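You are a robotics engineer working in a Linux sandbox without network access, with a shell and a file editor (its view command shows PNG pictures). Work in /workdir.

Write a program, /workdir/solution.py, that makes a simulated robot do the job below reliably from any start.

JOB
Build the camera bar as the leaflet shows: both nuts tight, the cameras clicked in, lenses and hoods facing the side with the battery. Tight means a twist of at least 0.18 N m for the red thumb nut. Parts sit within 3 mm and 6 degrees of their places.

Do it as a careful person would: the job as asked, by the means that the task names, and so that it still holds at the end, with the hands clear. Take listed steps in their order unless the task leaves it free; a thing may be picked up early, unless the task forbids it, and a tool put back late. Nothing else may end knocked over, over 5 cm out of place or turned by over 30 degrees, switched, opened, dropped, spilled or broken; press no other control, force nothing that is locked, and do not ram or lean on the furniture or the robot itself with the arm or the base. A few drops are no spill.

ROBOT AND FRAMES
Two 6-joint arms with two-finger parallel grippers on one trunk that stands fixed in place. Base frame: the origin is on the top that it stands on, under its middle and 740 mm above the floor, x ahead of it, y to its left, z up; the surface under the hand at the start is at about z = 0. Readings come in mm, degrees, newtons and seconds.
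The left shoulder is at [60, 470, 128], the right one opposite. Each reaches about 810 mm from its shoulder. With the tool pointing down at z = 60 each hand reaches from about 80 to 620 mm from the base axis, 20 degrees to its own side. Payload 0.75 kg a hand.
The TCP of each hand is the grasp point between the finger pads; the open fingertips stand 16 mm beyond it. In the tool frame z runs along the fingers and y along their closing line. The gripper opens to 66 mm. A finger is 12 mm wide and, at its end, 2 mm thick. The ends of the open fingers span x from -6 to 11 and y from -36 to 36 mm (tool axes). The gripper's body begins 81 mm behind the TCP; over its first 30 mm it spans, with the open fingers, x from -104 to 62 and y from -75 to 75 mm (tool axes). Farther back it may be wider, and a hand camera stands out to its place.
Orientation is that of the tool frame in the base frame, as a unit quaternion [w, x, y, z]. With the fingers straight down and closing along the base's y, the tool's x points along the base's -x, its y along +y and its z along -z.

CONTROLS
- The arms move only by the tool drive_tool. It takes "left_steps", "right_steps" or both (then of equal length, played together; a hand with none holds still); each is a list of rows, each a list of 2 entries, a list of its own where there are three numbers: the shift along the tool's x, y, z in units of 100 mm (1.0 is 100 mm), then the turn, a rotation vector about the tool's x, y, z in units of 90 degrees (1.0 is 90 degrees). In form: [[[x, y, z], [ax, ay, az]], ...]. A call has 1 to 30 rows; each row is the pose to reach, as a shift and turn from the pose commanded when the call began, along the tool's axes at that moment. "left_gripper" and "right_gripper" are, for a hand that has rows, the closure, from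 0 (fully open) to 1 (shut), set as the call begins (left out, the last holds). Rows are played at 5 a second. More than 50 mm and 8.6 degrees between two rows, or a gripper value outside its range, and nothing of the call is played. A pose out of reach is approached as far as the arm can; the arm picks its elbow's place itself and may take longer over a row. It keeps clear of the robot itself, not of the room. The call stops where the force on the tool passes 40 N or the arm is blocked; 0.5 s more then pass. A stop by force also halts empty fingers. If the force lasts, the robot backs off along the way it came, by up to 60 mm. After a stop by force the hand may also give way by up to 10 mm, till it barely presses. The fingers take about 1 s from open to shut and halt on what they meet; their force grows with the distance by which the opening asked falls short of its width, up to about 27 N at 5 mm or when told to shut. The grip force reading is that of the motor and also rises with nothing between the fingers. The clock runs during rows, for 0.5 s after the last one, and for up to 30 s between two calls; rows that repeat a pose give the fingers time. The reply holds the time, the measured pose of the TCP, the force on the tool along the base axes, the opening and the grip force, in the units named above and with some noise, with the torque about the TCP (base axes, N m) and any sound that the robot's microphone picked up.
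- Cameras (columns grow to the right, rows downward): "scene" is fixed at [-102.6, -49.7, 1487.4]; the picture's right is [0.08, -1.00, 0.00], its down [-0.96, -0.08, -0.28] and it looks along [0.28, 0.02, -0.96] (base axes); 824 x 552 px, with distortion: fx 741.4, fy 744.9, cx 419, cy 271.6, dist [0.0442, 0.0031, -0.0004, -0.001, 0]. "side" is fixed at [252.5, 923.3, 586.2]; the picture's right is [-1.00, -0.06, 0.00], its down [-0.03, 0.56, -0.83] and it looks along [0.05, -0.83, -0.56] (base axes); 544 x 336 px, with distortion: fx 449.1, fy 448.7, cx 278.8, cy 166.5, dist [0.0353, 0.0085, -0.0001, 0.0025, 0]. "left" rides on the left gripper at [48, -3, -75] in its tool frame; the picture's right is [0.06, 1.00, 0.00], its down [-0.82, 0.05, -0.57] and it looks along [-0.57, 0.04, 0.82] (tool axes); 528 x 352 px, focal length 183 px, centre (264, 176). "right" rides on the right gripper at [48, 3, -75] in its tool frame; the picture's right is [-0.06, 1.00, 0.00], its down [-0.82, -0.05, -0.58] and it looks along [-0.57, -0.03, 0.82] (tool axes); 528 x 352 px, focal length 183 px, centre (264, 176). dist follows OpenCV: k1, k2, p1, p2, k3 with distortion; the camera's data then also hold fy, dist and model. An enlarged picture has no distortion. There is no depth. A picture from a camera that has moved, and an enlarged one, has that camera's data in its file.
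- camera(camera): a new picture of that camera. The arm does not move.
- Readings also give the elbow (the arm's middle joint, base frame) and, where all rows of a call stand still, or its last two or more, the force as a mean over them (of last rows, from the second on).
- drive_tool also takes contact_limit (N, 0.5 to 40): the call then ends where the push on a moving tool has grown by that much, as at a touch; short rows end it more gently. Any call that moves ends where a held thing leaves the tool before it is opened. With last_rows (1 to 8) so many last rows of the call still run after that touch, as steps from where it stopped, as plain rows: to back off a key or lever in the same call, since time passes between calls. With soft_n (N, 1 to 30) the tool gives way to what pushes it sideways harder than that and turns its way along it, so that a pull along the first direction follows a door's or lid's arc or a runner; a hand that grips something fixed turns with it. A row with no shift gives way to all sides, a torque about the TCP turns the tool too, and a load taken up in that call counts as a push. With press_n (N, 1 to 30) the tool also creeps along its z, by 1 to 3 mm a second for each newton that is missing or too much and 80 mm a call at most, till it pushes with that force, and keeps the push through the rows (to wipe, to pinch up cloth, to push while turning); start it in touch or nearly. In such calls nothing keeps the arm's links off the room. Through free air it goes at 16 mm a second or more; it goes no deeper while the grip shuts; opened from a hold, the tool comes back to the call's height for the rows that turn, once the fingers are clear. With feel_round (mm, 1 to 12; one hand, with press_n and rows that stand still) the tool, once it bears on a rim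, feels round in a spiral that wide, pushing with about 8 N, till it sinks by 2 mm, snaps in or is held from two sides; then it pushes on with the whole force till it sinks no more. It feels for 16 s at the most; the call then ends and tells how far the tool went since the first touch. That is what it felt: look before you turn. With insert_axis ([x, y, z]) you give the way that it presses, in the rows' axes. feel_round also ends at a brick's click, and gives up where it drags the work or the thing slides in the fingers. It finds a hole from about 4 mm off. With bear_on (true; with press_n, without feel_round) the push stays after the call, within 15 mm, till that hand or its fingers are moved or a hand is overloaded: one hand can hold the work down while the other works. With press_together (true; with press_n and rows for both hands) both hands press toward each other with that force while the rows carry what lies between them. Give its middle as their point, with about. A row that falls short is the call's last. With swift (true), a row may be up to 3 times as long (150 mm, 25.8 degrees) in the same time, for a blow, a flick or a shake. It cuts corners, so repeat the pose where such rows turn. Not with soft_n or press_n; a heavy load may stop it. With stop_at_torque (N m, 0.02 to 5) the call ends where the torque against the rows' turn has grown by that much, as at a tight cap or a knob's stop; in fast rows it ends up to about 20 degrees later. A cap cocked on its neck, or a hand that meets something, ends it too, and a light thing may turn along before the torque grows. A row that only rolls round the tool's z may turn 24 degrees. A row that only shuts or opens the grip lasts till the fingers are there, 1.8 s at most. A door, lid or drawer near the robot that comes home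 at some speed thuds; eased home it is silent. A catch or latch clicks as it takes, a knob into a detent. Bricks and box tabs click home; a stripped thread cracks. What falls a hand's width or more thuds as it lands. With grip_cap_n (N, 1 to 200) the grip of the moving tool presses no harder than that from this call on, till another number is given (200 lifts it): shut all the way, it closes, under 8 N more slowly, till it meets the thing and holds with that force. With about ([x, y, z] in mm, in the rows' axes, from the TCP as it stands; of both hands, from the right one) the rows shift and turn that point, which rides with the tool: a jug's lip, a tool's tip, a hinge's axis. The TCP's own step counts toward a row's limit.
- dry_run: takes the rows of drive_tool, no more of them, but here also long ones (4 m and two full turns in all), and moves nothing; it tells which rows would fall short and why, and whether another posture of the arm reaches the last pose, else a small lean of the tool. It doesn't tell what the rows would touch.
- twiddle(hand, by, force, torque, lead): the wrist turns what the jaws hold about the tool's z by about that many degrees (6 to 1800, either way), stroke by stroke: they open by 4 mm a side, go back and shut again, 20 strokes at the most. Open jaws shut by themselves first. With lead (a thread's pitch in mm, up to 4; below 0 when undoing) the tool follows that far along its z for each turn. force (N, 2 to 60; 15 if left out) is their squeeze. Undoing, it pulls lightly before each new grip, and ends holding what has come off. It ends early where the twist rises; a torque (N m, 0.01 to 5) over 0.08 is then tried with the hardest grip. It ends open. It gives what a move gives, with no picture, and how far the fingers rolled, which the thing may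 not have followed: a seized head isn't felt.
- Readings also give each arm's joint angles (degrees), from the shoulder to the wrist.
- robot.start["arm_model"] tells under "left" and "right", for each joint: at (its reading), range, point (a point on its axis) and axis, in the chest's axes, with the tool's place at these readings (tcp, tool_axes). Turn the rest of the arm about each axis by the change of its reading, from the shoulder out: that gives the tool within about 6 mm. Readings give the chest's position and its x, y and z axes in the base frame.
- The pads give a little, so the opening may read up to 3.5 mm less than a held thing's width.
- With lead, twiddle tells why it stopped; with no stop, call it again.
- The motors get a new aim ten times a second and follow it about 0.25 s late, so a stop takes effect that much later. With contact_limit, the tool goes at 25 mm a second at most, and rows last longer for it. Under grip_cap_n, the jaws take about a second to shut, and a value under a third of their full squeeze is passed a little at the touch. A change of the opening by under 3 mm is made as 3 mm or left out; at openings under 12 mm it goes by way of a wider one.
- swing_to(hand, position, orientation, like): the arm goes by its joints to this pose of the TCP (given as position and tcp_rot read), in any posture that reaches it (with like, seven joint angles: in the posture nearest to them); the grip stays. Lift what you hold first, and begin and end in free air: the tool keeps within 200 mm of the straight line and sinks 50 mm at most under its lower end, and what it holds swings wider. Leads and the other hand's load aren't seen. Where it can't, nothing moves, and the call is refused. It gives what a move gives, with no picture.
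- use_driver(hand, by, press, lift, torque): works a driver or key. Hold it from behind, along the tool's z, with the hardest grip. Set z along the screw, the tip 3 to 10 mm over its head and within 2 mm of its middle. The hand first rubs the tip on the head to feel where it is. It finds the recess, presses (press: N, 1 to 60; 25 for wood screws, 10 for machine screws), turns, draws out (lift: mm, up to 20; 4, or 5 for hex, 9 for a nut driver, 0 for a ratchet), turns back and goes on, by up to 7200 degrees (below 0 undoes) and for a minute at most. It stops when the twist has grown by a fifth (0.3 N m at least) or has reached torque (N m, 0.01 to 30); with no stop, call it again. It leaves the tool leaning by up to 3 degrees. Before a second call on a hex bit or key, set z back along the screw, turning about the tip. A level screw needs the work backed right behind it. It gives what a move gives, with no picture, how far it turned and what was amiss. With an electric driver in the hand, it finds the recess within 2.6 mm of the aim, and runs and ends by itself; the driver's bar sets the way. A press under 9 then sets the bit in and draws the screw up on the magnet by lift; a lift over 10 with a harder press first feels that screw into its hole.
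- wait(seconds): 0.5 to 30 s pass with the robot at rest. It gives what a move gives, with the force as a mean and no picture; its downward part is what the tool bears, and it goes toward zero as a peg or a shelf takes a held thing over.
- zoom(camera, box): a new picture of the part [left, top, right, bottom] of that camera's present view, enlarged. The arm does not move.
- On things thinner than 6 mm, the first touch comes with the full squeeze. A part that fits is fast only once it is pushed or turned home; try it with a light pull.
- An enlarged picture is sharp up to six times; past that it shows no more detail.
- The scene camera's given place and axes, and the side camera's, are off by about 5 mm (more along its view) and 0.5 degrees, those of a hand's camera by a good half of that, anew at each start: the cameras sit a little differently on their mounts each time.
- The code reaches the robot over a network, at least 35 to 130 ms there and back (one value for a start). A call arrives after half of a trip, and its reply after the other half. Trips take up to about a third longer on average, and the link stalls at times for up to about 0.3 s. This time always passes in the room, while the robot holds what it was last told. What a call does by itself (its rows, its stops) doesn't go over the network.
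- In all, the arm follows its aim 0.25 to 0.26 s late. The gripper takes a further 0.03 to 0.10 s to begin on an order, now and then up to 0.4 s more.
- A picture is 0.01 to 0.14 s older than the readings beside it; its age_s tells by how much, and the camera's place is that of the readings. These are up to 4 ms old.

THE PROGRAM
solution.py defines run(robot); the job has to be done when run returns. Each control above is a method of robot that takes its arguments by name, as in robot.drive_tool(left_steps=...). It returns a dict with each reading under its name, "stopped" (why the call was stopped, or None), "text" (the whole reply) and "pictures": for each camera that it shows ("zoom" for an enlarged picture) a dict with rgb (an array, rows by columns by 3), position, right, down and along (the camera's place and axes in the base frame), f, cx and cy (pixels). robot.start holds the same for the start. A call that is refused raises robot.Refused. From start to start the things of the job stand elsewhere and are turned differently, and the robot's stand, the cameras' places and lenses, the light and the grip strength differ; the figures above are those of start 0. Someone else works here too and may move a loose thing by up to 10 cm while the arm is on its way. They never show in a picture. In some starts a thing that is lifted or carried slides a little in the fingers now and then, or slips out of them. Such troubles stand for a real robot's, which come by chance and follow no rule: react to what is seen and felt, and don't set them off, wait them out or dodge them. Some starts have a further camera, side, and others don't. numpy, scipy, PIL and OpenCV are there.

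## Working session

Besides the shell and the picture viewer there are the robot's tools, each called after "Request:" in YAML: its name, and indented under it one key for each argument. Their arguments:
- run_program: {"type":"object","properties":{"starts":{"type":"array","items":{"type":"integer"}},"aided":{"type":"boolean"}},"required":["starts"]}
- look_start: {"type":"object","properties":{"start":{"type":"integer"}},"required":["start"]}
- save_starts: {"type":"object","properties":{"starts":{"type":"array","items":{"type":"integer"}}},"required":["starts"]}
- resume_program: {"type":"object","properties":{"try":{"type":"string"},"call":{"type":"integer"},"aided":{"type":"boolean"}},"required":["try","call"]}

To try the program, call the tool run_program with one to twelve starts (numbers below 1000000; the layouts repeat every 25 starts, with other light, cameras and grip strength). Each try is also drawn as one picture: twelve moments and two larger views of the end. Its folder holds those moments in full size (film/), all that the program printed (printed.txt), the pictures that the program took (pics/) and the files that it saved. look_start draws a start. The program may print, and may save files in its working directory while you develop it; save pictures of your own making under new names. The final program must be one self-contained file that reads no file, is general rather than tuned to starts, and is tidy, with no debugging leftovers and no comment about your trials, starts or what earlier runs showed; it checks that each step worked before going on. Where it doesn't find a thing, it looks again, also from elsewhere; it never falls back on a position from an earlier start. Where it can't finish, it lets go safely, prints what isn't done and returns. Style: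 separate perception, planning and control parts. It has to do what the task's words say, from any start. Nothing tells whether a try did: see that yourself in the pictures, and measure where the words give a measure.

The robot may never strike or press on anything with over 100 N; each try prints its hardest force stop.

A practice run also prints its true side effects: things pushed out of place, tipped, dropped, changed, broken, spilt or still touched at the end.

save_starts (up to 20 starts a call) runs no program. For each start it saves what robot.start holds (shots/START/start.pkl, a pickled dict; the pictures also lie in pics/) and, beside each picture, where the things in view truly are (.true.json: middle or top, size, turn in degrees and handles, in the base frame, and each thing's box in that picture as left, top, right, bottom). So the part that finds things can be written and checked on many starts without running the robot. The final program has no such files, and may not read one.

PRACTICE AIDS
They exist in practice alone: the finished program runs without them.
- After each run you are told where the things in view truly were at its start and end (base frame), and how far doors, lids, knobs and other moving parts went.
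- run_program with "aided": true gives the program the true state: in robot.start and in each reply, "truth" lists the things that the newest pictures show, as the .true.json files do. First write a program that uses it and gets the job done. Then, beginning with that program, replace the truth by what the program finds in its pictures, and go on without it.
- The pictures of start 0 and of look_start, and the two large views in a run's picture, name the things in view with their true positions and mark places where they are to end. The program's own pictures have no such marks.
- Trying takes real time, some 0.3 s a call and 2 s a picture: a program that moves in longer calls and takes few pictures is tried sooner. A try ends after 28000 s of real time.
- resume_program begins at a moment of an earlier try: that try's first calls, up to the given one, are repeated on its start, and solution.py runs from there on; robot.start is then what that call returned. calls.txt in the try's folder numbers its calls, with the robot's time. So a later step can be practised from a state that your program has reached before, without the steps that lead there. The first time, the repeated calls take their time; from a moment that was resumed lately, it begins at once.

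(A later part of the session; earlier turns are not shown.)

```bash
cd /workdir && cat src/g_planner.py src/h_vantage.py
```

```text
# ======================================================================================
# PLANNING: ways through the room
# ======================================================================================

class Router:
    """Plans one arm's ways among fixed boxes, with the boxes that ride on its tool."""

    def __init__(self, kinematics, in_hand, obstacles):
        self.kinematics, self.in_hand = kinematics, in_hand
        self.obstacles, self.base = obstacles, kinematics.base()

    def clearance(self, joints, enough=30.0):
        body = self.kinematics.body(joints, self.in_hand)
        hand = Boxes(body.poses[..., 4:, :, :], body.halves[4:])
        return np.minimum(body.clearance(self.obstacles, enough), hand.clearance(self.base, enough))

    @staticmethod
    def stride(a, b):
        """About how far the hand's farthest corner moves between joint angles, in mm."""
        return np.linalg.norm((a - b) * (9, 9, 7, 4, 4, 2), axis=-1)

    def route(self, start, goal):
        """Joint angles from the start to the goal, with straight stretches between them, or None."""
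        for clear in (24.0, 13.0, 6.0):
            way = self._route(start, goal, clear)
            if way is not None:
                return way
        return None

    def _route(self, start, goal, clear):
        """A way that keeps so many mm clear; near its two ends it may be as tight as they are."""
        ends = np.array([start, goal])
        tools, tight = self.kinematics.forward(ends), self.clearance(ends)

        def free(a, b):
            joints = np.linspace(a, b, int(self.stride(a, b) / 14) + 2)
            away = np.linalg.norm(self.kinematics.forward(joints)[:, None, :3, 3] - tools[:, :3, 3], axis=-1)
            needed = np.minimum((np.minimum(tight, clear) - 1.5 + 0.25 * np.maximum(away - 45, 0)).min(axis=1), clear)
            return (self.clearance(joints) >= needed).all()

        if free(start, goal):
            return ends
        random = np.random.default_rng(0)
        exits = [shift(*far * way) @ tool for tool in tools for far in (45, 85, 145) for way in
                 (Z, -tool[:3, 2], *(turn(2, yaw_of(tool) + angle)[:3, 0] + 0.05 * Z for angle in range(0, 360, 45)))]
        lifted = [end - (0, up, bend, 0, -0.5 * (up + bend), 0)
                  for end in ends for up in (8, 18, 32, 46) for bend in (-15, 0, 20)]
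        nodes, least = np.vstack([self.kinematics.solve(np.array(exits)), lifted]), min(tight.min() - 1.5, clear)
        for spread in (0, 20) if clear < 10 else (0,):
            stray = nodes[random.integers(len(nodes), size=3 * spread)] + random.normal(0, spread, (3 * spread, 6))
            nodes = np.vstack([nodes, stray])
            nodes = nodes[(self.kinematics.room(nodes) > -2) & (self.clearance(nodes) > least)]
            way = self._search(np.vstack([ends, nodes]), least, free)
            if way is not None:
                return way
        return None

    def _search(self, nodes, least, free):
        """The shortest way from the first node to the second whose stretches prove free.

        While none does, ever more points of all long stretches are tried at once for the least clearance.
        """
        lengths, proven = self.stride(nodes[:, None], nodes) + 60.0, set()
        for attempt in range(200):
            share = {6: 0.5, 12: 0.27, 18: 0.73, 40: 0.13, 50: 0.87}.get(attempt)
            if share:
                a, b = np.nonzero(np.triu(lengths > 250))
                hit = self.clearance(nodes[a] + share * (nodes[b] - nodes[a]), least + 1) < least
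                lengths[a[hit], b[hit]] = lengths[b[hit], a[hit]] = 0.0
            before = dijkstra(lengths, indices=1, return_predecessors=True)[1]
            if before[0] < 0:
                return None
            way = [0]
            while way[-1] != 1:
                way.append(before[way[-1]])
            for a, b in sorted(set(zip(way, way[1:])) - proven, key=lambda pair: lengths[pair]):
                if not free(nodes[a], nodes[b]):
                    lengths[a, b] = lengths[b, a] = 0.0
                    break
                proven.add((a, b))
            else:
                return nodes[way]
        return None


# ======================================================================================
# PLANNING: grasps, and where to set a part down to grasp it anew
# ======================================================================================

PINCH = 9.0 * Z

# For each kind: the axis along which the fingers close, its width there, and the points to pinch, best first.
GRIPS = {
    UPRIGHT: [(1, 20.0, [(0, 0, 78), (0, 0, 58)])],
    RAIL: [(1, 36.0, [(0, 0, 9.5), (0, 0, 11), (0, 0, 12.5), (0, 0, 13.5)])],
    NUT: [(1, 25.5, [(0, 0, 10), (0, 0, 12), (0, 0, 5)])],
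    CRADLE: [(1, 34.8, [(0, 0, 11), (0, 0, 14), (0, 0, 7), (14, 0, 11)]), (0, 58.8, [(0, 0, 13), (0, 0, 10), (0, 0, 7)])],
    CAMERA: [(0, 52.0, [(0, 0, 42), (0, 0, 31), (0, 0, 20)]), (1, 28.0, [(0, 0, 44), (0, 0, 31), (0, 0, 18)])],
    HOOD: [(0, 58.8, [(0, 4, 15), (0, 4, 11)])],
    BATTERY: [(1, 28.0, [(x, 0, 50) for x in (5, 0, 10, 15, 20)] + [(0, 0, 32), (0, 0, 14)])],
    RECORDER: [(1, 50.0, [(0, 0, 20)] + [(x, 0, 22.5) for x in (0, 12, 6, 18)] + [(0, 0, 8)])],
}
AWKWARD_GRIPS = {CAMERA: [(2, 62.0, [(0, 0, 31)])], HOOD: [(1, 49.5, [(0, 0, 19)])]}


class Grasp:
    """A pose of the tool in a part's frame, with the part's width between the fingers."""

    def __init__(self, pose, width, cost=0.0):
        self.pose, self.width, self.cost = pose, width, cost
        self.opening = min(width + 9.0, 66.0)


def grasps_of(kind, awkward):
    """The grasps all round a kind; the awkward ones, across it or by the fingertips, are for where there is little room."""
    angles = [a + b for a in (0, 90, 180, 270) for b in (0, 5, 10, 15, 22, 30, 38, 45, 52, 60, 68, 75, 80, 85)]
    grasps = []
    for order, (axis, width, points) in enumerate(GRIPS[kind] + awkward * AWKWARD_GRIPS.get(kind, [])):
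        across, cost = (turn(2, 90), np.eye(4), turn(0, 90))[axis], 0.4 * order if order < len(GRIPS[kind]) else 3.0
        for (rank, point), angle, flip in itertools.product(enumerate(points), angles, (0, 180)):
            pose = shift(*point) @ across @ turn(1, angle) @ turn(2, flip) @ shift(*-PINCH)
            for back in (0, 5, 10) if awkward else (0,):
                if not back or (np.abs(apply(pose, (0, 0, 11 - back)) - kind.middle) < kind.size / 2).all():
                    grasps.append(Grasp(pose @ shift(z=-back), width, cost + 0.25 * rank + 0.4 * back))
    return grasps


class Transfer:
    """One carry: the hand takes the part, seen as lying at start, with a grasp and sets it down at end."""

    def __init__(self, hand, grasp, start, end, last, cost):
        self.hand, self.grasp, self.start, self.end, self.last, self.cost = hand, grasp, start, end, last, cost


class Station:
    """A pose at which a part is taken or set down, with the cost of each hand and grasp there.

    rise is how far the part is lifted there, back how far the open hand draws back, tilt how far it may lean,
    and gate a shift by which the lifted part comes in.
    """

    RISE, CLEAR = 34.0, 34.0

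    def __init__(self, planner, pose, rise=RISE, back=42.0, tilt=62.0, weight=1.0, gate=np.eye(4)):
        self.planner, self.rise, self.back, self.gate, self.checked = planner, rise, back, gate, False
        self.poses = pose @ np.array(planner.kind.symmetries)
        self.tools = self.poses[:, None] @ planner.poses
        self.costs = np.full((len(HANDS),) + self.tools.shape[:2], np.inf)
        lean = np.degrees(np.arccos(np.clip(-self.tools[..., 2, 2], -1, 1)))
        usable = (lean <= tilt) & (np.abs(self.tools[..., 2, 1]) < 0.6)
        tools = self.tools[usable]
        lever = apply(pose, planner.kind.middle) - tools[:, :3, 3] - tools[:, :3, :3] @ PINCH
        cost = weight * (lean[usable] / 35) ** 2 + np.linalg.norm(lever[:, :2], axis=1) / 25
        for index, hand in enumerate(HANDS):
            kinematics = planner.world.kinematics[hand]
            room = kinematics.room(kinematics.solve(self.key_poses(tools)))
            self.costs[index][usable] = np.where(room.min(axis=0) > 1.5, cost + np.maximum(1 - room[0] / 22, 0) ** 2 * 1.5, np.inf)
        for hand, tool in planner.world.shunned:
            self.costs[HANDS.index(hand)] += np.clip(1.2 - self.distances(tool) / 30, 0, 1.2)

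    def distances(self, tool):
        """How far each grasp's tool is from a pose, a degree counting for about as much as a mm."""
        return np.linalg.norm((self.tools - tool)[..., :3, :] * (50, 50, 50, 1), axis=(-2, -1))

    def key_poses(self, tools):
        keys = [tools, tools @ shift(z=-self.back), shift(z=self.rise) @ tools]
        return np.array(keys + [self.gate @ key for key in keys[1:] if self.gate[:3, 3].any()])

    def check(self, obstacles, least=1.0):
        """Rules out the grasps with which the robot's boxes come nearer than least to an obstacle or the parked arm."""
        self.checked, planner = True, self.planner
        part = planner.kind.boxes.at(self.poses[0])
        for (index, hand), opening in itertools.product(enumerate(HANDS), set(planner.openings)):
            which = np.isfinite(self.costs[index]) & (planner.openings == opening)
            if not which.any():
                continue
            tools, fingers = self.tools[which], gripper_boxes(opening)
            router = Router(planner.world.kinematics[hand], fingers, Boxes.join(obstacles, planner.parked[hand]))
            keys = self.key_poses(tools)
            between = np.concatenate([keys, [tools @ shift(z=-self.back / 2), shift(z=self.rise / 2) @ tools]])
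            free = router.clearance(router.kinematics.solve(between)).min(axis=0) > least
            free &= fingers.at(tools).clearance(part) > 1.9
            roomy = fingers.grown(np.array([4, 4, -1])).at(tools).clearance(obstacles[1:])
            self.costs[index][which] += np.where(free, np.clip(-roomy / 4, 0, 1), np.inf)

    def favour(self, hand, tool):
        """Makes all grasps dearer but those of this hand with the tool near this pose."""
        self.costs += 1.5
        self.costs[HANDS.index(hand)] -= np.clip(1.5 - self.distances(tool) / 12, 0, 1.5)

    @property
    def best(self):
        """The cost of each hand and grasp with the best of the part's symmetries."""
        return self.costs.min(axis=1).ravel()


class GraspPlanner:
    """Finds the cheapest chain of carries that brings a part to a step's place.

    held is the hand and grasp that have it now. For a step that is not yet due, the first carry only sets it aside.
    """

    REGRASP = 3.0

    def __init__(self, world, thing, step, parked, held=None, awkward=False):
        self.world, self.thing, self.kind, self.step = world, thing, thing.kind, step
        self.parked, self.held, self.awkward, self.early = parked, held, awkward, step is not world.next_step
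        self.grasps = ([held[1]] if held else []) + grasps_of(thing.kind, awkward)
        self.poses = np.array([grasp.pose for grasp in self.grasps])
        self.openings = np.array([grasp.opening for grasp in self.grasps])
        self.own = np.tile([grasp.cost for grasp in self.grasps], len(HANDS))
        self.future = Boxes.join(world.obstacles(thing), *world.boxes_before(step))

    def hemmed_in(self):
        """Whether the room and the grown build will leave hardly any grasp, even with all loose parts gone."""
        start, world = Station(self, self.thing.pose), self.world
        start.check(Boxes.join(world.obstacles(*world.loose(*PARTS)), *world.boxes_before(self.step)))
        return np.isfinite(start.costs).sum() < 6

    def plan(self, near=None):
        """The first carry of the best chain, or None; near is a hand and a pose that it had better keep."""
        if self.held:
            start, first = None, np.full(len(self.own), np.inf)
            first[HANDS.index(self.held[0]) * len(self.grasps)] = 0.0
        else:
            start = Station(self, self.thing.pose)
            start.check(self.world.obstacles(self.thing))
            if near:
                start.favour(*near)
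            first = start.best
        if not np.isfinite(first).any():
            return None
        step = self.step
        goal = Station(self, self.world.place_of(step) @ step.entry, step.depth + 10, Station.CLEAR, step.lean, 2.0,
                       self.world.gate_of(step))
        goal.check(self.future, -1.0 if self.awkward else 1.0)
        direct = None if self.early else self.chain(start, first, goal, [])
        return direct if direct and direct.cost <= 5 else self.chain(start, first, goal, self.free_stations())

    def chain(self, start, first, goal, stations):
        """The first carry of the best chain by way of up to three stations, which are checked only as they are used."""
        fresh = np.tile(np.where((np.arange(len(self.grasps)) == 0) & bool(self.held), np.inf, 0.0), len(HANDS))
        while True:
            values, chain = goal.best + self.own, []
            costs = np.array([station.best for station in stations]).reshape(-1, len(values))
            for level in range(3 if stations else 0):
                onward = costs + values + fresh
                via = costs + onward.min(axis=1, keepdims=True) + self.REGRASP + self.own
                if self.early and level == 2:
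                    values = np.full(len(values), np.inf)
                chain.insert(0, (via.min(axis=0) < values, via.argmin(axis=0), onward.argmin(axis=1)))
                values = np.minimum(values, via.min(axis=0))
            choice = int(np.argmin(first + values))
            if not np.isfinite(first[choice] + values[choice]):
                return None
            used, link = [], choice
            for better, station, onward in chain:
                if better[link]:
                    used.append(stations[station[link]])
                    link = onward[station[link]]
            if all(station.checked for station in used):
                break
            next(station for station in used if not station.checked).check(self.future)
        hand, grasp = divmod(choice, len(self.grasps))
        start, end = (s and s.poses[s.costs[hand, :, grasp].argmin()] for s in (start, (used + [goal])[0]))
        return Transfer(HANDS[hand], self.grasps[grasp], start, end, not used, first[choice] + values[choice])

    def free_stations(self):
        """Stations at free spots of the table and the trays, for the ways in which the part stands well."""
        kind, world = self.kind, self.world
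        fixed = Boxes.join(world.obstacles(self.thing)[1:], *(arm.base() for arm in world.kinematics.values()))
        spots = world.spots(20)
        on_pocket = world.foot.pose @ shift(-25, -30, 28)
        stations = [Station(self, on_pocket)] if kind is RAIL and kind.boxes.at(on_pocket).clearance(fixed) > -1 else []
        overturns = [alike for alike in kind.lookalikes if alike[2, 2] < 0]
        for rest, overturn in itertools.product(kind.rests.values(), [np.eye(4)] + overturns):
            if self.worth_resting(rest @ overturn):
                for yaw in range(0, 360 // len(kind.symmetries), 30):
                    poses = spots @ turn(2, yaw) @ rest @ overturn
                    room = kind.boxes.at(poses).clearance(fixed.above(TRAY_FLOOR + 1), 60.0)
                    stations += [Station(self, poses[k]) for k in self.spread_out(spots, room)]
        return stations

    def worth_resting(self, lying):
        """Whether to set the part down in this way: upright or as it lies, or any way while it is far from upright."""
        up = self.thing.pose[2, :3]
        return lying[2, 2] > 0.9 or lying[2, :3] @ up > 0.9 or up[2] < -0.3 or self.kind is CAMERA and lying[2, 1] > 0.9

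    @staticmethod
    def spread_out(spots, room):
        """The roomiest spots near some points between and before the arms."""
        chosen = set()
        for point in ((200, 0), (170, -130), (170, 130), (330, -200), (330, 200), (380, -370), (380, 370)):
            merit = np.where(room > 14, room - 0.25 * np.linalg.norm(spots[:, :2, 3] - point, axis=1), -np.inf)
            if np.isfinite(merit.max()):
                chosen.add(int(merit.argmax()))
        return chosen


# ======================================================================================
# PLANNING: where to look from
# ======================================================================================

def vantages(router, mount, point, distances, clear, slant=55):
    """Joint angles with which the hand's camera sees a point over its fingers, with so many mm of room."""
    random, count = np.random.default_rng(0), 1500
    angles = random.uniform((0, 180 - slant, 0), (360, 180, 360), (count, 3))
    sights = frame(Rotation.from_euler("ZYZ", angles, degrees=True).as_matrix(), point)
    sights[:, :3, 3] -= sights[:, :3, 2] * random.uniform(*distances, (count, 1))
    joints = router.kinematics.solve(sights @ turn(0, -17) @ inverse(mount))
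    joints = joints[router.kinematics.room(joints) > 8]
    return joints[router.clearance(joints, clear + 1) > clear]


def showings(router, thing, grasp, view):
    """Joint angles with which a held thing turns the side with its spots to a fixed camera, high over the table."""
    kinematics = router.kinematics
    joints = np.random.default_rng(0).uniform((-90, -40, 26, -100, 12, -160), (90, 25, 90, 100, 80, 160), (40000, 6))
    joints = joints[kinematics.room(joints) > 3]
    poses = kinematics.forward(joints) @ inverse(grasp.pose)
    middles, normals = poses[:, :3, 3], poses[:, :3, :3] @ thing.kind.spots[0, 1]
    facing = (unit(view.pose[:3, 3] - middles) * normals).sum(axis=1)
    good = (facing > 0.7) & (middles[:, 0] > 160) & (middles[:, 2] < 860) & view.inside(view.project(middles)[0], 70)
    joints, poses = joints[good], poses[good]
    free = router.clearance(joints) > 29
    joints, poses = joints[free][:150], poses[free][:150]
    hand = gripper_boxes(grasp.width)
    bare = [not kinematics.body(q, hand).shape().hides(view.pose[:3, 3], apply(pose, thing.kind.spots.sum(axis=1))).any()
            for q, pose in zip(joints, poses)]
    return joints[np.array(bare, bool)]


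def nut_stroke(router, place):
    """Joint angles along the longest clockwise roll of the hand round a nut's place, with the least lean that will do."""
    kinematics, best = router.kinematics, np.zeros((0, 6))
    away = place[:2, 3] - kinematics.shoulder[:2, 3]
    facing = shift(*place[:3, 3]) @ turn(2, np.degrees(np.arctan2(away[1], away[0])))
    for lean in range(0, 21, 2):
        tool = facing @ shift(z=11.5 + lean / 12) @ turn(1, 180 - lean) @ shift(*-PINCH)
        joints = np.repeat(kinematics.solve(np.array([tool, tool @ shift(z=-30)]))[:, None], 33, axis=1)
        joints[..., 5] = np.linspace(-160, 160, 33)
        blocked = ((kinematics.room(joints) < 4) | (router.clearance(joints) < 0.5)).any(axis=0)
        ends = np.flatnonzero(np.r_[True, blocked, True])
        longest = np.diff(ends).argmax()
        best = max(best, joints[0, ends[longest]:ends[longest + 1] - 1], key=len)
        if len(best) > 17:
            break
    return best


def unloading(router, held, spots):
    """The tool's pose that brings the boxes held in it down over one of some spots, as flat and as free as can be."""
    spins = np.array([turn(2, yaw) @ turn(1, 180 + lean) for yaw in range(0, 360, 45) for lean in range(-45, 46, 15)])
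    lowest, own = ((spins[:, 2, :3] @ boxes.shape().points.T).min(axis=1) for boxes in (router.in_hand, held))
    tilts = np.degrees(np.arccos(np.abs(spins[:, 2, :3] @ held.poses[0, :3, :3]).max(axis=1).clip(0, 1)))
    tools = (spots[:, None] @ frame(spins[:, :3, :3], np.outer(2 - lowest, Z))).reshape(-1, 4, 4)
    costs = np.tile(own - lowest + tilts / 4, len(spots))
    joints = router.kinematics.solve(np.array([tools, shift(z=40) @ tools]))
    good = np.flatnonzero((router.kinematics.room(joints) > 10).all(axis=0))
    good = good[np.argsort(costs[good])[:1500]]
    above_floor = Router(router.kinematics, router.in_hand, router.obstacles.above(TRAY_FLOOR + 1))
    room = above_floor.clearance(joints[:, good]).min(axis=0)
    return tools[good[np.where(room > 8, costs[good] - room / 3, np.inf).argmin()]] if (room > 8).any() else None


class HoleSearch:
    """Where an opening is likely to be, round where it was seen, given the spots at which a part did not go in."""

    def __init__(self):
        self.spots = np.array(list(itertools.product(np.linspace(-4, 4, 21), repeat=2)))
        self.odds = np.exp(-0.5 * (self.spots ** 2).sum(axis=1) / 1.3 ** 2)

    def nearness(self, spot):
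        return np.exp(-(np.linalg.norm(self.spots - spot, axis=-1) / 1.3) ** 4)

    def likeliest(self):
        return self.spots[(self.nearness(self.spots[:, None]) @ self.odds).argmax()]

    def rule_out(self, spot):
        self.odds *= 1 - 0.9 * self.nearness(spot)
```

```bash
cd /workdir && cat src/l_eyes.py src/z_job.py; cat dev/harness.py dev/off.py; grep -n "BASE_BOXES" -A6 src/a_geometry.py | head -60
```

```text
# ======================================================================================
# CONTROL: the cameras, and the arms' ways through the room
# ======================================================================================

class Eyes:
    """Takes pictures, and notes on each where its camera truly is and which of the robot's parts it shows."""

    MAST_FOOT = Boxes.between(((-50, -50, 0), (50, 50, 30))).shape()

    def __init__(self, link, calibration, arms):
        self.link, self.calibration, self.arms = link, calibration, arms
        self.lenses = {camera: View(link.reading["pictures"][camera]) for camera in HANDS + ("scene",)}

    def _noted(self, view, camera):
        view.camera = camera
        if camera in HANDS:
            arm = self.arms[camera]
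            view.joints = arm.nominal.solve(view.read @ inverse(arm.mount))
            view.tool = arm.kinematics.forward(view.joints + self.calibration.offsets(camera))
            view.blockers = [(finger_shape(arm.opening), view.tool)]
        else:
            bodies = [boxes for arm in self.arms.values() for boxes in
                      (arm.kinematics.body(arm.joints, gripper_boxes(arm.opening)), arm.kinematics.base())]
            view.blockers = [(Boxes.join(*bodies).shape(), np.eye(4)), (self.MAST_FOOT, np.eye(4))]
        view.pose = self.calibration.camera(view)
        return view

    def outlook(self, camera):
        """A camera's present view, without a new picture."""
        view = copy.copy(self.lenses[camera])
        if camera in HANDS:
            view.read = self.arms[camera].read_pose @ self.arms[camera].mount
        return self._noted(view, camera)

    def wide(self, camera):
        return self._noted(View(self.link.call("camera", camera=camera)["pictures"][camera]), camera)

    def _zoom(self, camera, corner, size):
        return self.link.call("zoom", camera=camera, box=[int(round(v)) for v in (*corner, *corner + size)])["pictures"]["zoom"]

    def close(self, camera, points, margin=12.0):
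        """An enlarged view of some points and so many mm round them; finer than the shapes are known is of no use."""
        view = self.outlook(camera)
        pixels, depth = view.project(np.atleast_2d(points))
        pixels, per_mm = np.clip(pixels, 0, view.size), view.focal[0] / max(np.median(depth), 30.0)
        low, high = pixels.min(axis=0) - margin * per_mm, pixels.max(axis=0) + margin * per_mm
        size = view.size * min(max(((high - low) / view.size).max(), 0.2 * per_mm, 1 / 6), 0.9)
        return self._noted(View(self._zoom(camera, np.clip((low + high - size) / 2, 0, view.size - size), size)), camera)

    def table(self):
        """The scene camera's view of the whole table, joined from enlarged pictures."""
        view = self.outlook("scene")
        pixels, depth = view.project(table_grid(20).reshape(-1, 3))
        pixels = pixels[view.inside(pixels)]
        zoom = np.clip(np.median(depth) / view.focal[0] / 0.7, 1.5, 4)
        size, low, high = view.size / zoom, pixels.min(axis=0), pixels.max(axis=0)
        counts = np.ceil((high - low - size) / (size - 100 / zoom)).astype(int) + 1
        corners = itertools.product(*(np.linspace(a, b, n) for a, b, n in zip(low, np.maximum(high - size, low), counts)))
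        tiles = [self._zoom("scene", np.array(corner), size) for corner in corners
                 if (np.abs(pixels - corner - size / 2) < 0.45 * size).all(axis=1).any()]
        return self._noted(View(joined(tiles)), "scene")


class Mover:
    """Takes an arm through free air, with the other one drawn up out of its way."""

    PARKED = {"left": np.array([-8.0, -5, 35, 0, 30, 0]), "right": np.array([8.0, -5, 35, 0, 30, 0])}

    def __init__(self, world, arms):
        self.world, self.arms = world, arms
        self.margins = dict.fromkeys(HANDS, 25.0)

    def other(self, arm):
        return self.arms[HANDS[1 - HANDS.index(arm.hand)]]

    def nearest_first(self, point):
        return sorted(self.arms.values(), key=lambda arm: np.linalg.norm(arm.pose[:3, 3] - point))

    def parked_bodies(self):
        """For each hand, the room that the other arm takes while it is parked."""
        others = {hand: self.other(arm) for hand, arm in self.arms.items()}
        return {hand: Boxes.join(arm.kinematics.body(self.PARKED[arm.hand], gripper_boxes(arm.OPEN)), arm.kinematics.base())
                for hand, arm in others.items()}

    def router(self, arm, opening=None):
        in_hand = arm.in_hand if opening is None else gripper_boxes(opening)
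        obstacles = Boxes.join(self.world.obstacles(arm.thing), self.other(arm).body)
        return Router(arm.kinematics, in_hand.grown(self.margins[arm.hand]), obstacles)

    def travel(self, arm, joints, opening=None):
        """Goes to the joint angles; False if no way is found."""
        arm.unstretch()
        way = self.router(arm, opening).route(arm.joints, joints)
        log("  travel", arm.hand, joints.round(), None if way is None else len(way))  # DEV
        if way is None:
            return False
        arm.sync()
        stopped = arm.follow(way[1:], opening=opening)
        if arm.thing:
            arm.thing.pose = arm.pose @ inverse(arm.grasp.pose)
        if stopped:
            raise Mishap(f"the {arm.hand} arm was stopped on its way ({stopped})")
        if np.abs(arm.joints - joints).max() > 8:
            arm.synced = False
            raise Mishap(f"the {arm.hand} arm has not arrived")
        return True

    def park(self, arm):
        if np.abs(arm.joints - self.PARKED[arm.hand]).max() > 9 and not self.travel(arm, self.PARKED[arm.hand]):
            raise Mishap(f"the {arm.hand} arm finds no way out")

    def go(self, arm, joints, opening=None):
        self.park(self.other(arm))
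        return self.travel(arm, joints, opening)

    def go_near(self, arm, choices, costs=0.0):
        """Goes to the nearest of some rows of joint angles that can be reached; tells its index, or None."""
        for index in np.argsort(Router.stride(choices, arm.joints) + costs)[:5]:
            if self.go(arm, choices[index]):
                return index
        return None


# ======================================================================================
# THE JOB
# ======================================================================================

class Job:
    """Works through the leaflet."""

    TRIES = 9

    def __init__(self, robot):
        self.link = Link(robot)
        calibration = Calibration(robot.start)
        self.world = World(calibration.kinematics)
        self.arms = {hand: Arm(hand, self.link, calibration) for hand in HANDS}
        self.mover = Mover(self.world, self.arms)
        self.scout = Scout(self.world, calibration, Eyes(self.link, calibration, self.arms), self.mover)
        self.handler = Handler(self.world, self.mover, self.scout)
        self.fitter = Fitter(self.world, self.scout, self.handler)

    def build(self):
        self.persist(self.look_round)
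        while self.world.next_step:
            self.persist(self.take_step)
        self.persist(self.scout.clear_view)

    def look_round(self):
        self.scout.calibrate()
        self.scout.search([TRAY] + PARTS)

    def take_step(self):
        step = self.world.next_step
        checkpoint(step.kind.name)  # DEV
        self.handler.clear_way(step)
        if step.thing is None:
            arm, end = self.handler.fetch(step)
            self.fitter.fit(arm, step, end)
        if not step.fast:
            self.fitter.make_fast(step)

    def persist(self, action):
        """Tries an action till it works, with the hands drawn back and a fresh look after each mishap."""
        for attempt in range(self.TRIES):
            try:
                if attempt:
                    self.recover()
                action()
                self.world.shunned.clear()
                return
            except (Mishap, ValueError) as mishap:
                print(f"Trying again: {mishap}.")
                log("MISHAP", mishap, _tb.format_exc() if isinstance(mishap, ValueError) else "")  # DEV
        raise Failure("no try has worked")

    def recover(self):
        if self.handler.intent:
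            self.world.shunned.append(self.handler.intent)
        for arm in self.arms.values():
            self.handler.back_off(arm)
        if self.world.surveyed:
            self.scout.search(PARTS)

    def give_up(self, reason):
        """Puts down what the hands hold, draws them clear and tells what is left to do."""
        left = [step.kind.name for step in self.world.steps if not step.fast]
        print(f"Stopped: {reason}. Not built in: {', '.join(left) or 'nothing'}.")
        log("NOT DONE", reason, _tb.format_exc()[-900:])  # DEV
        for arm in sorted(self.arms.values(), key=lambda arm: arm.thing is not None):
            with contextlib.suppress(Mishap):
                self.handler.back_off(arm)
                if arm.thing:
                    self.handler.unload(arm)
                self.mover.park(arm)


def run(robot):
    job = Job(robot)
    job = dev_begin(job)  # DEV
    try:
        job.build()
    except Exception as trouble:
        job.give_up(trouble)


# ---- development harness ----
import io as _io, os as _os, pickle as _pickle, time as _time, json as _json, traceback as _tb
np.set_printoptions(precision=2, suppress=True, linewidth=200)
_DEV = {"calls": 0, "job": None, "t0": _time.time(), "pics": 0}
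_OPT = _json.load(open('/workdir/dev/options.json'))
def _fmt(a):
    if isinstance(a, (float, np.floating)): return '%.2f' % a
    if isinstance(a, tuple): return '(' + ' '.join(_fmt(x) for x in a) + ')'
    if isinstance(a, np.ndarray): return '[' + ' '.join('%g' % round(float(x), 2) for x in a.ravel()) + ']'
    return str(a)
class Halt(BaseException): pass
def log(*a):
    with open('log.txt', 'a') as f: print('%4d' % _DEV["calls"], *map(_fmt, a), file=f)
def note_call(control, arguments, reply):
    _DEV["calls"] += 1
    lines = [l for l in reply["text"].split('\n') if 'sound' in l.lower() or 'heard' in l.lower() or 'microphone' in l.lower()]
    if reply.get("stopped") or lines: log('    !', control, reply.get("stopped"), lines)
    with open('replies.txt', 'a') as f: print(_DEV["calls"], control, {k: v for k, v in arguments.items() if 'steps' not in k}, '\n   ', reply["text"].replace('\n', ' | '), file=f)
def note_lag(q, move, lag):
    with open('lags.txt', 'a') as f: print(*np.r_[q, move, lag].round(3), file=f)
def extra_text(reply):
    return ' | '.join(l for l in reply["text"].split('\n') if not l.startswith(('left_', 'right_', 'chest', 'left joints', 'right joints')))
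def describe(t):
    if t is None: return None
    return '%s cost %.1f %s tilt %s/%d end %s w %g' % (t.hand, t.cost, 'last' if t.last else 'relay', '-' if t.start is None else int(tilt_between((t.start @ t.grasp.pose)[:3, 2], -Z)), tilt_between((t.end @ t.grasp.pose)[:3, 2], -Z), _fmt(t.end[:3, 3].round()), t.grasp.width)
def keep_picture(view, items, tag):
    if not _OPT.get("pictures", True): return
    if tag in _OPT.get("views", ()):
        _os.makedirs('views', exist_ok=True); d = dict(vars(view), image=view.image.round().astype(np.uint8), blockers=[(s.corners, p) for s, p in view.blockers])
        _pickle.dump((d, [(next((k.name for k in PARTS + [FOOT] if k.shape is s), None), p) for s, p in items]), open('views/%04d_%s.pkl' % (_DEV["calls"], tag), 'wb'))
    im = (255 * (np.clip(view.image[:, :, ::-1], 0, 255) / 255.) ** 0.7).astype(np.uint8).copy()
    for k, (shape, pose) in enumerate(items):
        c = Contour(view, shape, pose, [it for j, it in enumerate(items) if j != k])
        for p, h in zip(c.pixels, c.half):
            cv2.line(im, tuple(int(x) for x in (p - 0.4 * h) * 16), tuple(int(x) for x in (p + 0.4 * h) * 16), ((0, 255, 0), (255, 0, 255))[k % 2], 1, cv2.LINE_AA, 4)
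    _os.makedirs('dbg', exist_ok=True); cv2.imwrite('dbg/%04d_%s.jpg' % (_DEV["calls"], tag), im)
class _P(_pickle.Pickler):
    def persistent_id(self, o):
        if o is _DEV.get("robot"): return "robot"
        return self.names.get(id(o))
class _U(_pickle.Unpickler):
    def persistent_load(self, n): return _DEV["robot"] if n == "robot" else globals()[n]
def checkpoint(tag, extra=None):
    job = _DEV["job"]; log('== checkpoint', tag, 'sim %.0f s, real %.0f s, cpu %.0f s' % (job.link.reading["time"], _time.time() - _DEV["t0"], _time.process_time()))
    job.scout.calibration.sightings = []
    _os.makedirs('state', exist_ok=True)
    with open('state/%d.pkl' % _DEV["calls"], 'wb') as f:
        p = _P(f); p.names = {id(v): k for k, v in globals().items() if isinstance(v, (type, Kind)) and (isinstance(v, Kind) or v.__module__ == __name__)}
        keep = vars(job).pop("look_round", None); p.dump((_DEV["calls"], job, extra))
        if keep: job.look_round = keep
    if tag == _OPT.get("stop"): raise Halt()
def dev_begin(job):
    _DEV["robot"] = job.link.robot
    if job.link.reading.get("time", 1) > 0.5 or "left_position" not in job.link.reading: raise SystemExit
    _DEV["job"] = job
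    return job
_run = run
def run(robot):
    _DEV["robot"] = robot
    if robot.start.get("time", 1) < 0.5:
        with contextlib.suppress(Halt): _run(robot)
        return
    _DEV["calls"], job, extra = _U(open(_OPT["resume"], 'rb')).load(); _DEV["job"] = job
    for old, new in zip(job.world.steps, leaflet_steps()):
        for k, v in vars(new).items():
            if k not in ("thing", "carriers", "fast") and (k not in vars(old) or k in ("place", "depth", "entry", "snug", "lean", "proud", "gate")): setattr(old, k, v)
    for s in job.world.steps:
        if "fast" not in vars(s): s.fast = s.thing is not None
    for o, k, v in ((job.world, "doubted", []), (job.world, "shunned", []), (job.world, "missed", None), (job.link, "clicks", 0), (job.handler, "intent", None)): vars(o).setdefault(k, v)
    job.look_round = lambda: None
    for t in job.world.things: vars(t).setdefault('vetted', True)
    for t in job.world.things: t.pose = frame(Rotation.from_matrix(t.pose[:3, :3]).as_matrix(), t.pose[:3, 3])
    for arm in job.arms.values(): arm.synced = False
    try:
        if _OPT.get("script"): exec(open(_OPT["script"]).read(), globals()); script(job, extra)
        else: job.build()
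    except Halt: pass
    except (Failure, Mishap) as trouble: job.give_up(trouble)
"""offline helpers: exec(open('/workdir/dev/off.py').read())"""
import glob, json, pickle, sys, os, types
os.environ['OMP_NUM_THREADS']='1'
for _f in sorted(glob.glob('/workdir/src/*.py'))+['/workdir/dev/harness.py']: exec(compile(open(_f).read(),_f,'exec'),globals())
def log(*a):
    if VERBOSE: print(*map(_fmt,a))
VERBOSE=True
def keep_picture(*a): pass
def load(path):
    _DEV['robot']=None
    n,job,extra=_U(open(path,'rb')).load(); _DEV['job']=job
    return job,extra
def pic(path):
    d=json.load(open(path[:-4]+'.json')); d['rgb']=cv2.imread(path)[:,:,::-1].copy(); return d
def draw(view,items,scale=2,gamma=0.6):
    im=cv2.resize((255*(view.image[:,:,::-1]/255.)**gamma).astype(np.uint8),None,fx=scale,fy=scale,interpolation=cv2.INTER_CUBIC)
    for k,(shape,pose) in enumerate(items):
        c=Contour(view,shape,pose,[it for j,it in enumerate(items) if j!=k])
        for p,h in zip(c.pixels,c.half):
            a=((p-h*0.5+0.5)*scale-0.5)*16; b=((p+h*0.5+0.5)*scale-0.5)*16
            cv2.line(im,tuple(int(x) for x in a),tuple(int(x) for x in b),((0,255,0),(255,0,255))[k%2],1,cv2.LINE_AA,4)
    return im
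294:    BASE_BOXES = Boxes.join(*(Boxes.between(((-104, -43, 0), (104, 43, 24)), ((-66, -28, 0), (66, 28, 165)))
295-                              .at(turn(2, angle)) for angle in (0, 45, 90, 135)))
296-
297-    def __init__(self, hand, start):
298-        model = start["arm_model"][hand]
299-        self.hand = hand
300-        self.shoulder = shift(*np.array(start["chest position"]).round() + model["point"][1])
--
345:        return self.BASE_BOXES.at(shift(*self.shoulder[:2, 3]))
346-
347-    def solve(self, tool):
348-        """The joint angles for any array of tool poses; a pose beyond reach gives a stretched elbow."""
349-        tool = inverse(self.shoulder) @ tool
350-        wrist = tool[..., :3, 3] - tool[..., :3, 2] * self.HAND
351-        upper, fore = np.linalg.norm(self.UPPER_ARM), self.FOREARM
```

```bash
cd /workdir && sed -n 150,369p src/a_geometry.py; cat runs/037_start2/printed.txt | head -70
```

```text
        return self

    def box(self, low, high, radius=0.0, corner=0.0, **weights):
        inset = 0.3 * np.array([max(corner, radius), max(corner, radius), radius])
        self.block(np.add(low, inset), np.subtract(high, inset))
        return self.outline(low, high, radius, corner, **weights)

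    def fence(self, middle, inner, outer, z0, z1, radius=0.0, corner=0.0, bottom=0.5):
        """Four walls round an opening; inner and outer are their half sizes."""
        (x, y), (a, b), (c, d) = middle, inner, outer
        c0, d0 = c - 0.3 * corner, d - 0.3 * corner
        for s in (-1, 1):
            self.block((x + s * a, y - d0, z0), (x + s * c0, y + d0, z1))
            self.block((x - c0, y + s * b, z0), (x + c0, y + s * d0, z1))
        self.outline((x - c, y - d, z0), (x + c, y + d, z1), radius, corner, bottom=bottom)
        return self.outline((x - a, y - b, z0), (x + a, y + b, z1), inward=True, sides=0, bottom=0.5)

    def ring(self, middle, radius, normal=Z, inward=False, weight=1.0, count=12):
        normal = np.asarray(normal, float)
        u = unit(np.cross(normal, X if abs(normal[0]) < 0.9 else Y))
        v = np.cross(normal, u)
        half = radius * np.pi / count * 0.8
        for angle in np.arange(count) * 2 * np.pi / count:
            out = np.cos(angle) * u + np.sin(angle) * v
            along, point = np.cross(normal, out) * half, middle + radius * out
            self.edge(point - along, point + along, -out if inward else out, normal, 0.0, weight)
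        return self

    def rod(self, x, y, radius, z0, z1, weight=1.0):
        angles = np.arange(8) * np.pi / 4
        self.solid([(x + 0.97 * radius * np.cos(a), y + 0.97 * radius * np.sin(a), z)
                    for a in angles for z in (z0, z1)])
        return self.edge((x, y, z0), (x, y, z1), (0, 0, 0), (0, 0, 0), radius, weight)

    def add(self, other, pose):
        """Takes in another shape at a pose."""
        self.solids += [planes @ inverse(pose) for planes in other.solids]
        self.corners += [apply(pose, points) for points in other.corners]
        for row in other.edges:
            self.edge(*apply(pose, row[:6].reshape(2, 3)), *row[6:12].reshape(2, 3) @ pose[:3, :3].T, *row[12:])
        return self

    @property
    def edges(self):
        if self._table is None:
            self._table = np.array(self._edges).reshape(-1, 14)
        return self._table

    @property
    def points(self):
        return np.vstack(self.corners)

    def hides(self, eye, points):
        """Which of the points cannot be seen from the eye; both are in the shape's frame."""
        hidden = np.zeros(len(points), bool)
        rays = points - eye
        for planes in self.solids:
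            start = planes[:, :3] @ eye + planes[:, 3]
            slope = rays @ planes[:, :3].T
            slope[np.abs(slope) < 1e-9] = 1e-9
            reach = -start / slope
            enter = np.where(slope < 0, reach, 0.0).max(axis=1)
            leave = np.where(slope > 0, reach, 1.0).min(axis=1)
            hidden |= np.maximum(enter, 0.0) < np.minimum(leave, 1.0)
        return hidden


class Boxes:
    """Oriented boxes that stand for a body in tests for collisions; the poses may have leading axes."""

    def __init__(self, poses, halves):
        self.poses, self.halves = poses, halves

    @classmethod
    def between(cls, *spans, margin=0.0):
        """Boxes from (low corner, high corner) pairs, grown by the margin."""
        spans = np.array(spans, float)
        return cls(np.array([shift(*middle) for middle in spans.mean(axis=1)]),
                   np.abs(spans[:, 1] - spans[:, 0]) / 2 + margin)

    @classmethod
    def join(cls, *groups):
        return cls(np.concatenate([g.poses for g in groups], axis=-3), np.concatenate([g.halves for g in groups]))

    def at(self, pose):
        return Boxes(pose[..., None, :, :] @ self.poses, self.halves)

    def __getitem__(self, which):
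        return Boxes(self.poses[which], self.halves[which])

    def grown(self, margin):
        return Boxes(self.poses, self.halves + margin)

    def above(self, z):
        """Those of the boxes that reach higher than z."""
        return self[self.poses[:, 2, 3] + (np.abs(self.poses[:, 2, :3]) * self.halves).sum(axis=1) > z]

    def shape(self):
        shape, signs = Shape(), np.array(list(itertools.product((-1, 1), repeat=3)))
        for pose, half in zip(self.poses, self.halves):
            shape.solid(apply(pose, signs * half))
        return shape

    def clearance(self, fixed, enough=30.0):
        """For each placing of these boxes, a lower bound of their distance from the fixed ones, up to enough."""
        poses = self.poses.reshape((-1,) + self.poses.shape[-3:])
        result = np.full(len(poses), enough)
        reach = np.einsum("nkij,kj->nki", np.abs(poses[..., :3, :3]), self.halves) + enough
        low, high = poses[..., :3, 3] - reach, poses[..., :3, 3] + reach
        for pose, half in zip(fixed.poses, fixed.halves):
            extent = np.abs(pose[:3, :3]) @ half
            n, k = np.nonzero(((low < pose[:3, 3] + extent) & (high > pose[:3, 3] - extent)).all(axis=-1))
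            if len(n):
                np.minimum.at(result, n, self._apart(inverse(pose) @ poses[n, k], half, self.halves[k]))
        return result.reshape(self.poses.shape[:-3])

    @staticmethod
    def _apart(poses, a, b):
        """The widest gap along any separating axis between an unturned box a and boxes b at the poses."""
        r, t = poses[:, :3, :3], poses[:, :3, 3]
        size = np.abs(r)
        faces = np.maximum(np.abs(t) - a - np.einsum("nij,nj->ni", size, b),
                           np.abs(np.einsum("nij,ni->nj", r, t)) - b - a @ size)
        i, j = [1, 2, 0], [2, 0, 1]
        edges = (np.abs(t[:, j, None] * r[:, i] - t[:, i, None] * r[:, j])
                 - a[i, None] * size[:, j] - a[j, None] * size[:, i]
                 - b[:, None, i] * size[:, :, j] - b[:, None, j] * size[:, :, i])
        edges = np.where(size < 0.999, edges / np.sqrt(np.maximum(1 - r ** 2, 1e-6)), -np.inf)
        return np.maximum(faces.max(axis=1), edges.max(axis=(1, 2)))


# ======================================================================================
# GEOMETRY: the arms
# ======================================================================================

class Kinematics:
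    """One arm: waist, shoulder, elbow, forearm roll, wrist pitch and tool roll."""

    UPPER_ARM, FOREARM, HAND = np.array([59.55, 0.0, 300.0]), 300.0, 199.7
    LINK_TO_TOOL = np.array([[0.0, 0.0, 1.0], [0.0, 1.0, 0.0], [-1.0, 0.0, 0.0]])
    LOW = np.array([-150.0, -60.0, 22.0, -110.0, 8.0, -166.0])
    HIGH = np.array([150.0, 66.0, 160.0, 110.0, 119.0, 166.0])
    UPPER_BOXES = Boxes.between(((-35, -58, 70), (35, 58, 260)), ((-35, -58, 260), (90, 58, 335)))
    FORE_BOXES = Boxes.between(((-35, -58, -35), (110, 58, 35)), ((110, -42, -42), (335, 42, 42)))
    BASE_BOXES = Boxes.join(*(Boxes.between(((-104, -43, 0), (104, 43, 24)), ((-66, -28, 0), (66, 28, 165)))
                              .at(turn(2, angle)) for angle in (0, 45, 90, 135)))

    def __init__(self, hand, start):
        model = start["arm_model"][hand]
        self.hand = hand
        self.shoulder = shift(*np.array(start["chest position"]).round() + model["point"][1])
        sense = np.sign(model["axis"][0][2])
        self.senses = np.array([sense, 1, 1, sense, 1, sense])

    def joints(self, reading):
        """The joint angles that agree best with the rounded readings of the joints and of the tool's pose."""
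        rounded = np.array(reading[self.hand + "_joint angles"])[[0, 1, 3, 4, 5, 6]] * self.senses
        spin = Rotation.from_quat(np.roll(reading[self.hand + "_tcp_rot"], -1)).as_matrix()
        miss = twist_between(self.forward(rounded), frame(spin, reading[self.hand + "_position"]))
        jacobian, noise = self.jacobian(rounded), np.diag([0.09] * 3 + [0.04] * 3) / 0.03
        return rounded + jacobian.T @ np.linalg.solve(jacobian @ jacobian.T + noise ** 2, miss)

    def jacobian(self, q, point=(0, 0, 0)):
        """The twist at a point of the tool for a degree of each joint."""
        here, *moved = self.forward(q + 0.01 * np.eye(7, 6, -1)) @ shift(*point)
        return np.array([twist_between(here, pose) for pose in moved]).T / 0.01

    @staticmethod
    def _spin(axis, degrees):
        c, s = np.cos(np.radians(degrees)), np.sin(np.radians(degrees))
        i, j = (axis + 1) % 3, (axis + 2) % 3
        matrix = np.zeros(np.shape(degrees) + (3, 3))
        matrix[..., axis, axis] = 1
        matrix[..., i, i], matrix[..., i, j], matrix[..., j, i], matrix[..., j, j] = c, -s, s, c
        return matrix

    def links(self, q):
        """The poses of the upper arm, the forearm and the tool, for any array of joint angles."""
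        q = np.asarray(q, float)
        upper = self.shoulder[:3, :3] @ self._spin(2, q[..., 0]) @ self._spin(1, q[..., 1])
        fore = upper @ self._spin(1, q[..., 2] - 90)
        tool = fore @ self._spin(0, q[..., 3]) @ self._spin(1, q[..., 4]) @ self._spin(0, q[..., 5]) @ self.LINK_TO_TOOL
        elbow = self.shoulder[:3, 3] + upper @ self.UPPER_ARM
        tcp = elbow + fore[..., 0] * self.FOREARM + tool[..., 2] * self.HAND
        return frame(upper, self.shoulder[:3, 3]), frame(fore, elbow), frame(tool, tcp)

    def forward(self, q):
        return self.links(q)[2]

    def body(self, q, in_hand):
        """The boxes of the arm, with those that ride on the tool."""
        upper, fore, tool = self.links(q)
        return Boxes.join(self.UPPER_BOXES.at(upper), self.FORE_BOXES.at(fore), in_hand.at(tool))

    def base(self):
        return self.BASE_BOXES.at(shift(*self.shoulder[:2, 3]))

    def solve(self, tool):
        """The joint angles for any array of tool poses; a pose beyond reach gives a stretched elbow."""
        tool = inverse(self.shoulder) @ tool
        wrist = tool[..., :3, 3] - tool[..., :3, 2] * self.HAND
        upper, fore = np.linalg.norm(self.UPPER_ARM), self.FOREARM
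        crook = np.degrees(np.arctan2(self.UPPER_ARM[0], self.UPPER_ARM[2]))
        span = np.clip(np.linalg.norm(wrist, axis=-1), 20.0, upper + fore - 1e-6)
        rise = np.degrees(np.arctan2(wrist[..., 2], np.hypot(wrist[..., 0], wrist[..., 1])))
        waist = np.degrees(np.arctan2(wrist[..., 1], wrist[..., 0]))
        shoulder = 90 - rise - crook - np.degrees(np.arccos((upper ** 2 + span ** 2 - fore ** 2) / (2 * upper * span)))
        elbow = 180 + crook - np.degrees(np.arccos((upper ** 2 + fore ** 2 - span ** 2) / (2 * upper * fore)))
        forearm = self._spin(2, waist) @ self._spin(1, shoulder + elbow - 90)
        m = np.swapaxes(forearm, -1, -2) @ tool[..., :3, :3] @ self.LINK_TO_TOOL.T
        hand = np.degrees([np.arctan2(m[..., 1, 0], -m[..., 2, 0]), np.arccos(np.clip(m[..., 0, 0], -1, 1)),
                           np.arctan2(m[..., 0, 1], m[..., 0, 2])])
        return np.stack([waist, shoulder, elbow, *hand], axis=-1)

    def room(self, q):
        """How many degrees are left to a joint's limit, or till the wrist is over the waist; not below zero in use."""
        upper, fore = np.radians(q[..., 1]), np.radians(q[..., 1] + q[..., 2])
        out = self.UPPER_ARM[0] * np.cos(upper) + self.UPPER_ARM[2] * np.sin(upper) + self.FOREARM * np.sin(fore)
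        return np.minimum(np.minimum(q - self.LOW, self.HIGH - q).min(axis=-1), (out - 70) / 4)

[-8.46 10.18  1.2   0.7  50.11 -0.41]
[-8.51 10.97  1.68  0.49 43.65 -0.33]
[-8.34 12.07  1.68  0.51 37.58 -0.33]
[-7.99 -5.87 34.31  1.09 30.28 -0.72]
every row is in reach
3 31 -21 114 min 11 blocked None
right hand would fall short: row 24, 25, 26, 27, 28 (row 24: the arm would meet the robot's body; short by 6.0 mm and 0.0 degrees; no clear posture reaches the last pose from here)
-24 22 -5 72 min 1 blocked (np.int64(31), np.int64(25), array([-13., -18., 144.,   3.,  77., -30.]))
right hand would fall short: row 22, 23, 24, 25, 26, 27, 28 (row 22: the arm would meet the robot's body; short by 9.0 mm and 0.0 degrees; no clear posture reaches the last pose from here)
81 2 -10 97 min -34 blocked (np.int64(9), np.int64(7), array([  4., -35., 147.,  10.,  73.,  65.]))
-14 -25 -5 36 min 41 blocked None
80 -15 0 117 min -16 blocked None
71 2 -13 31 min -23 blocked (np.int64(9), np.int64(5), array([ 62., -20., 153.,  15.,  54.,  47.]))
5 -26 7 96 min 0 blocked None
133 -32 1 63 min 30 blocked None
45 24 5 42 min -8 blocked (np.int64(20), np.int64(18), array([ 71.,  -9., 143.,  -4.,  70.,  51.]))
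3 0 15 30 min -9 blocked (np.int64(4), np.int64(-2), array([ 86., -27., 159., -17.,  56.,  35.]))
58 20 -18 99 min -20 blocked (np.int64(-5), np.int64(-13), array([-13., -27., 146.,  11.,  86.,  38.]))
-133 24 21 107 min -11 blocked (np.int64(-5), np.int64(-11), array([  55.,  -24.,  144.,  -11.,   91., -113.]))
-72 -34 8 90 min 24 blocked None
-69 -19 8 99 min -27 blocked (np.int64(-17), np.int64(-25), array([ 98., -55., 157., -17.,  63., -42.]))
-111 -1 23 59 min -38 blocked (np.int64(26), np.int64(18), array([ 70., -22., 150., -24.,  64., -72.]))
-152 12 25 101 min -8 blocked None
51 -17 16 37 min 15 blocked None
-139 22 -20 54 min -8 blocked (np.int64(18), np.int64(14), array([   0.,  -11.,  145.,   13.,   74., -161.]))
61 -22 -6 15 min 34 blocked None
-25 -27 7 54 min 43 blocked None
49 -4 22 81 min -36 blocked (np.int64(2), np.int64(-4), array([ 93., -33., 152., -23.,  70.,  90.]))
-50 3 -18 119 min -22 blocked None
-77 -29 -14 95 min 0 blocked None
-118 -8 -4 84 min -35 blocked (np.int64(4), np.int64(-1), array([  23.,  -43.,  154.,    7.,   61., -130.]))
27 23 13 53 min 1 blocked (np.int64(30), np.int64(23), array([ 43., -13., 146.,  -9.,  74.,  42.]))
-42 -27 -17 44 min 35 blocked None
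-59 5 28 96 min -26 blocked (np.int64(15), np.int64(12), array([ 92., -25., 146., -22.,  80., -23.]))
82 6 25 87 min -25 blocked (np.int64(26), np.int64(18), array([ 61., -23., 145., -20.,  76., 116.]))
-135 0 -17 28 min 44 blocked None
91 -14 16 70 min -29 blocked (np.int64(7), np.int64(0), array([ 29., -37., 156., -25.,  57., 132.]))
148 -6 -12 103 min -23 blocked None
74 -21 -6 39 min 24 blocked None
-35 33 7 87 min 0 blocked (np.int64(37), np.int64(30), array([ 43., -10., 137.,  -4.,  87., -30.]))
-61 -7 26 36 min -8 blocked (np.int64(21), np.int64(14), array([110., -17., 154., -32.,  56.,  -7.]))
82 -9 8 55 min -19 blocked (np.int64(18), np.int64(10), array([ 36., -32., 155., -14.,  50., 104.]))
1 -33 0 117 min 12 blocked None
79 -4 -17 110 min -35 blocked (np.int64(-22), np.int64(-29), array([-42., -48., 152.,  17.,  82.,  42.]))
-62 34 -14 104 min -8 blocked (np.int64(6), np.int64(-1), array([ 32., -16., 141.,   7.,  92., -73.]))
97 9 -8 94 min -29 blocked (np.int64(14), np.int64(11), array([-17., -29., 145.,   7.,  75.,  87.]))
-17 -8 -1 28 min 21 blocked None
19 -7 17 78 min -25 blocked (np.int64(5), np.int64(-1), array([ 98., -42., 156., -20.,  69.,  60.]))
74 7 -12 97 min -31 blocked (np.int64(16), np.int64(11), array([ -2., -30., 145.,  11.,  75.,  57.]))
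-135 32 2 96 min -3 blocked (np.int64(1), np.int64(-3), array([  40.,  -20.,  143.,   -1.,   89., -134.]))
35 -32 -18 85 min 36 blocked None
-109 31 -20 68 min -12 blocked (np.int64(39), np.int64(32), array([ -13.,   -5.,  138.,   12.,   83., -125.]))
69 -15 -21 19 min 8 blocked (np.int64(26), np.int64(19), array([-22., -16., 157.,  41.,  43.,   8.]))
-98 2 -2 115 min -29 blocked (np.int64(-23), np.int64(-29), array([  70.,  -49.,  150.,    3.,   82., -104.]))
94 12 20 113 min -25 blocked (np.int64(-17), np.int64(-25), array([ 19., -35., 147., -13.,  89., 123.]))
-122 -9 -24 77 min 49 blocked None
-75 -14 -24 92 min -41 blocked (np.int64(-4), np.int64(-11), array([  10.,  -38.,  154.,   29.,   71., -128.]))
34 -32 -4 86 min 32 blocked None
-36 -33 -25 37 min 42 blocked None
-11 26 -11 17 min -14 blocked (np.int64(-5), np.int64(-12), array([ 53.,  -8., 151.,   6.,  65., -24.]))
-140 -28 27 94 min -27 blocked (np.int64(-17), np.int64(-22), array([ 75., -40., 159., -39.,  75., -63.]))
-117 -7 -9 106 min -37 blocked (np.int64(-2), np.int64(-7), array([  10.,  -47.,  151.,   12.,   71., -139.]))
-133 29 7 27 min -8 blocked (np.int64(8), np.int64(5), array([   6.,   -3.,  143.,   -4.,   70., -127.]))
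-10 -28 7 79 min 36 blocked None
98 20 24 85 min -22 blocked (np.int64(37), np.int64(30), array([ 74., -14., 140., -16.,  82., 122.]))
-71 3 3 67 min -36 blocked (np.int64(23), np.int64(16), array([ 32., -28., 149.,  -4.,  63., -66.]))
24 32 -2 102 min 3 blocked (np.int64(9), np.int64(3), array([ -7., -20., 142.,   1.,  91.,  22.]))
-36 4 7 41 min -9 blocked (np.int64(22), np.int64(18), array([ 34., -22., 151.,  -8.,  56., -24.]))
143 10 5 21 min -25 blocked None
-92 -25 29 15 min 16 blocked (np.int64(30), np.int64(25), array([ 57.,  -7., 157., -59.,  45.,  -3.]))
```

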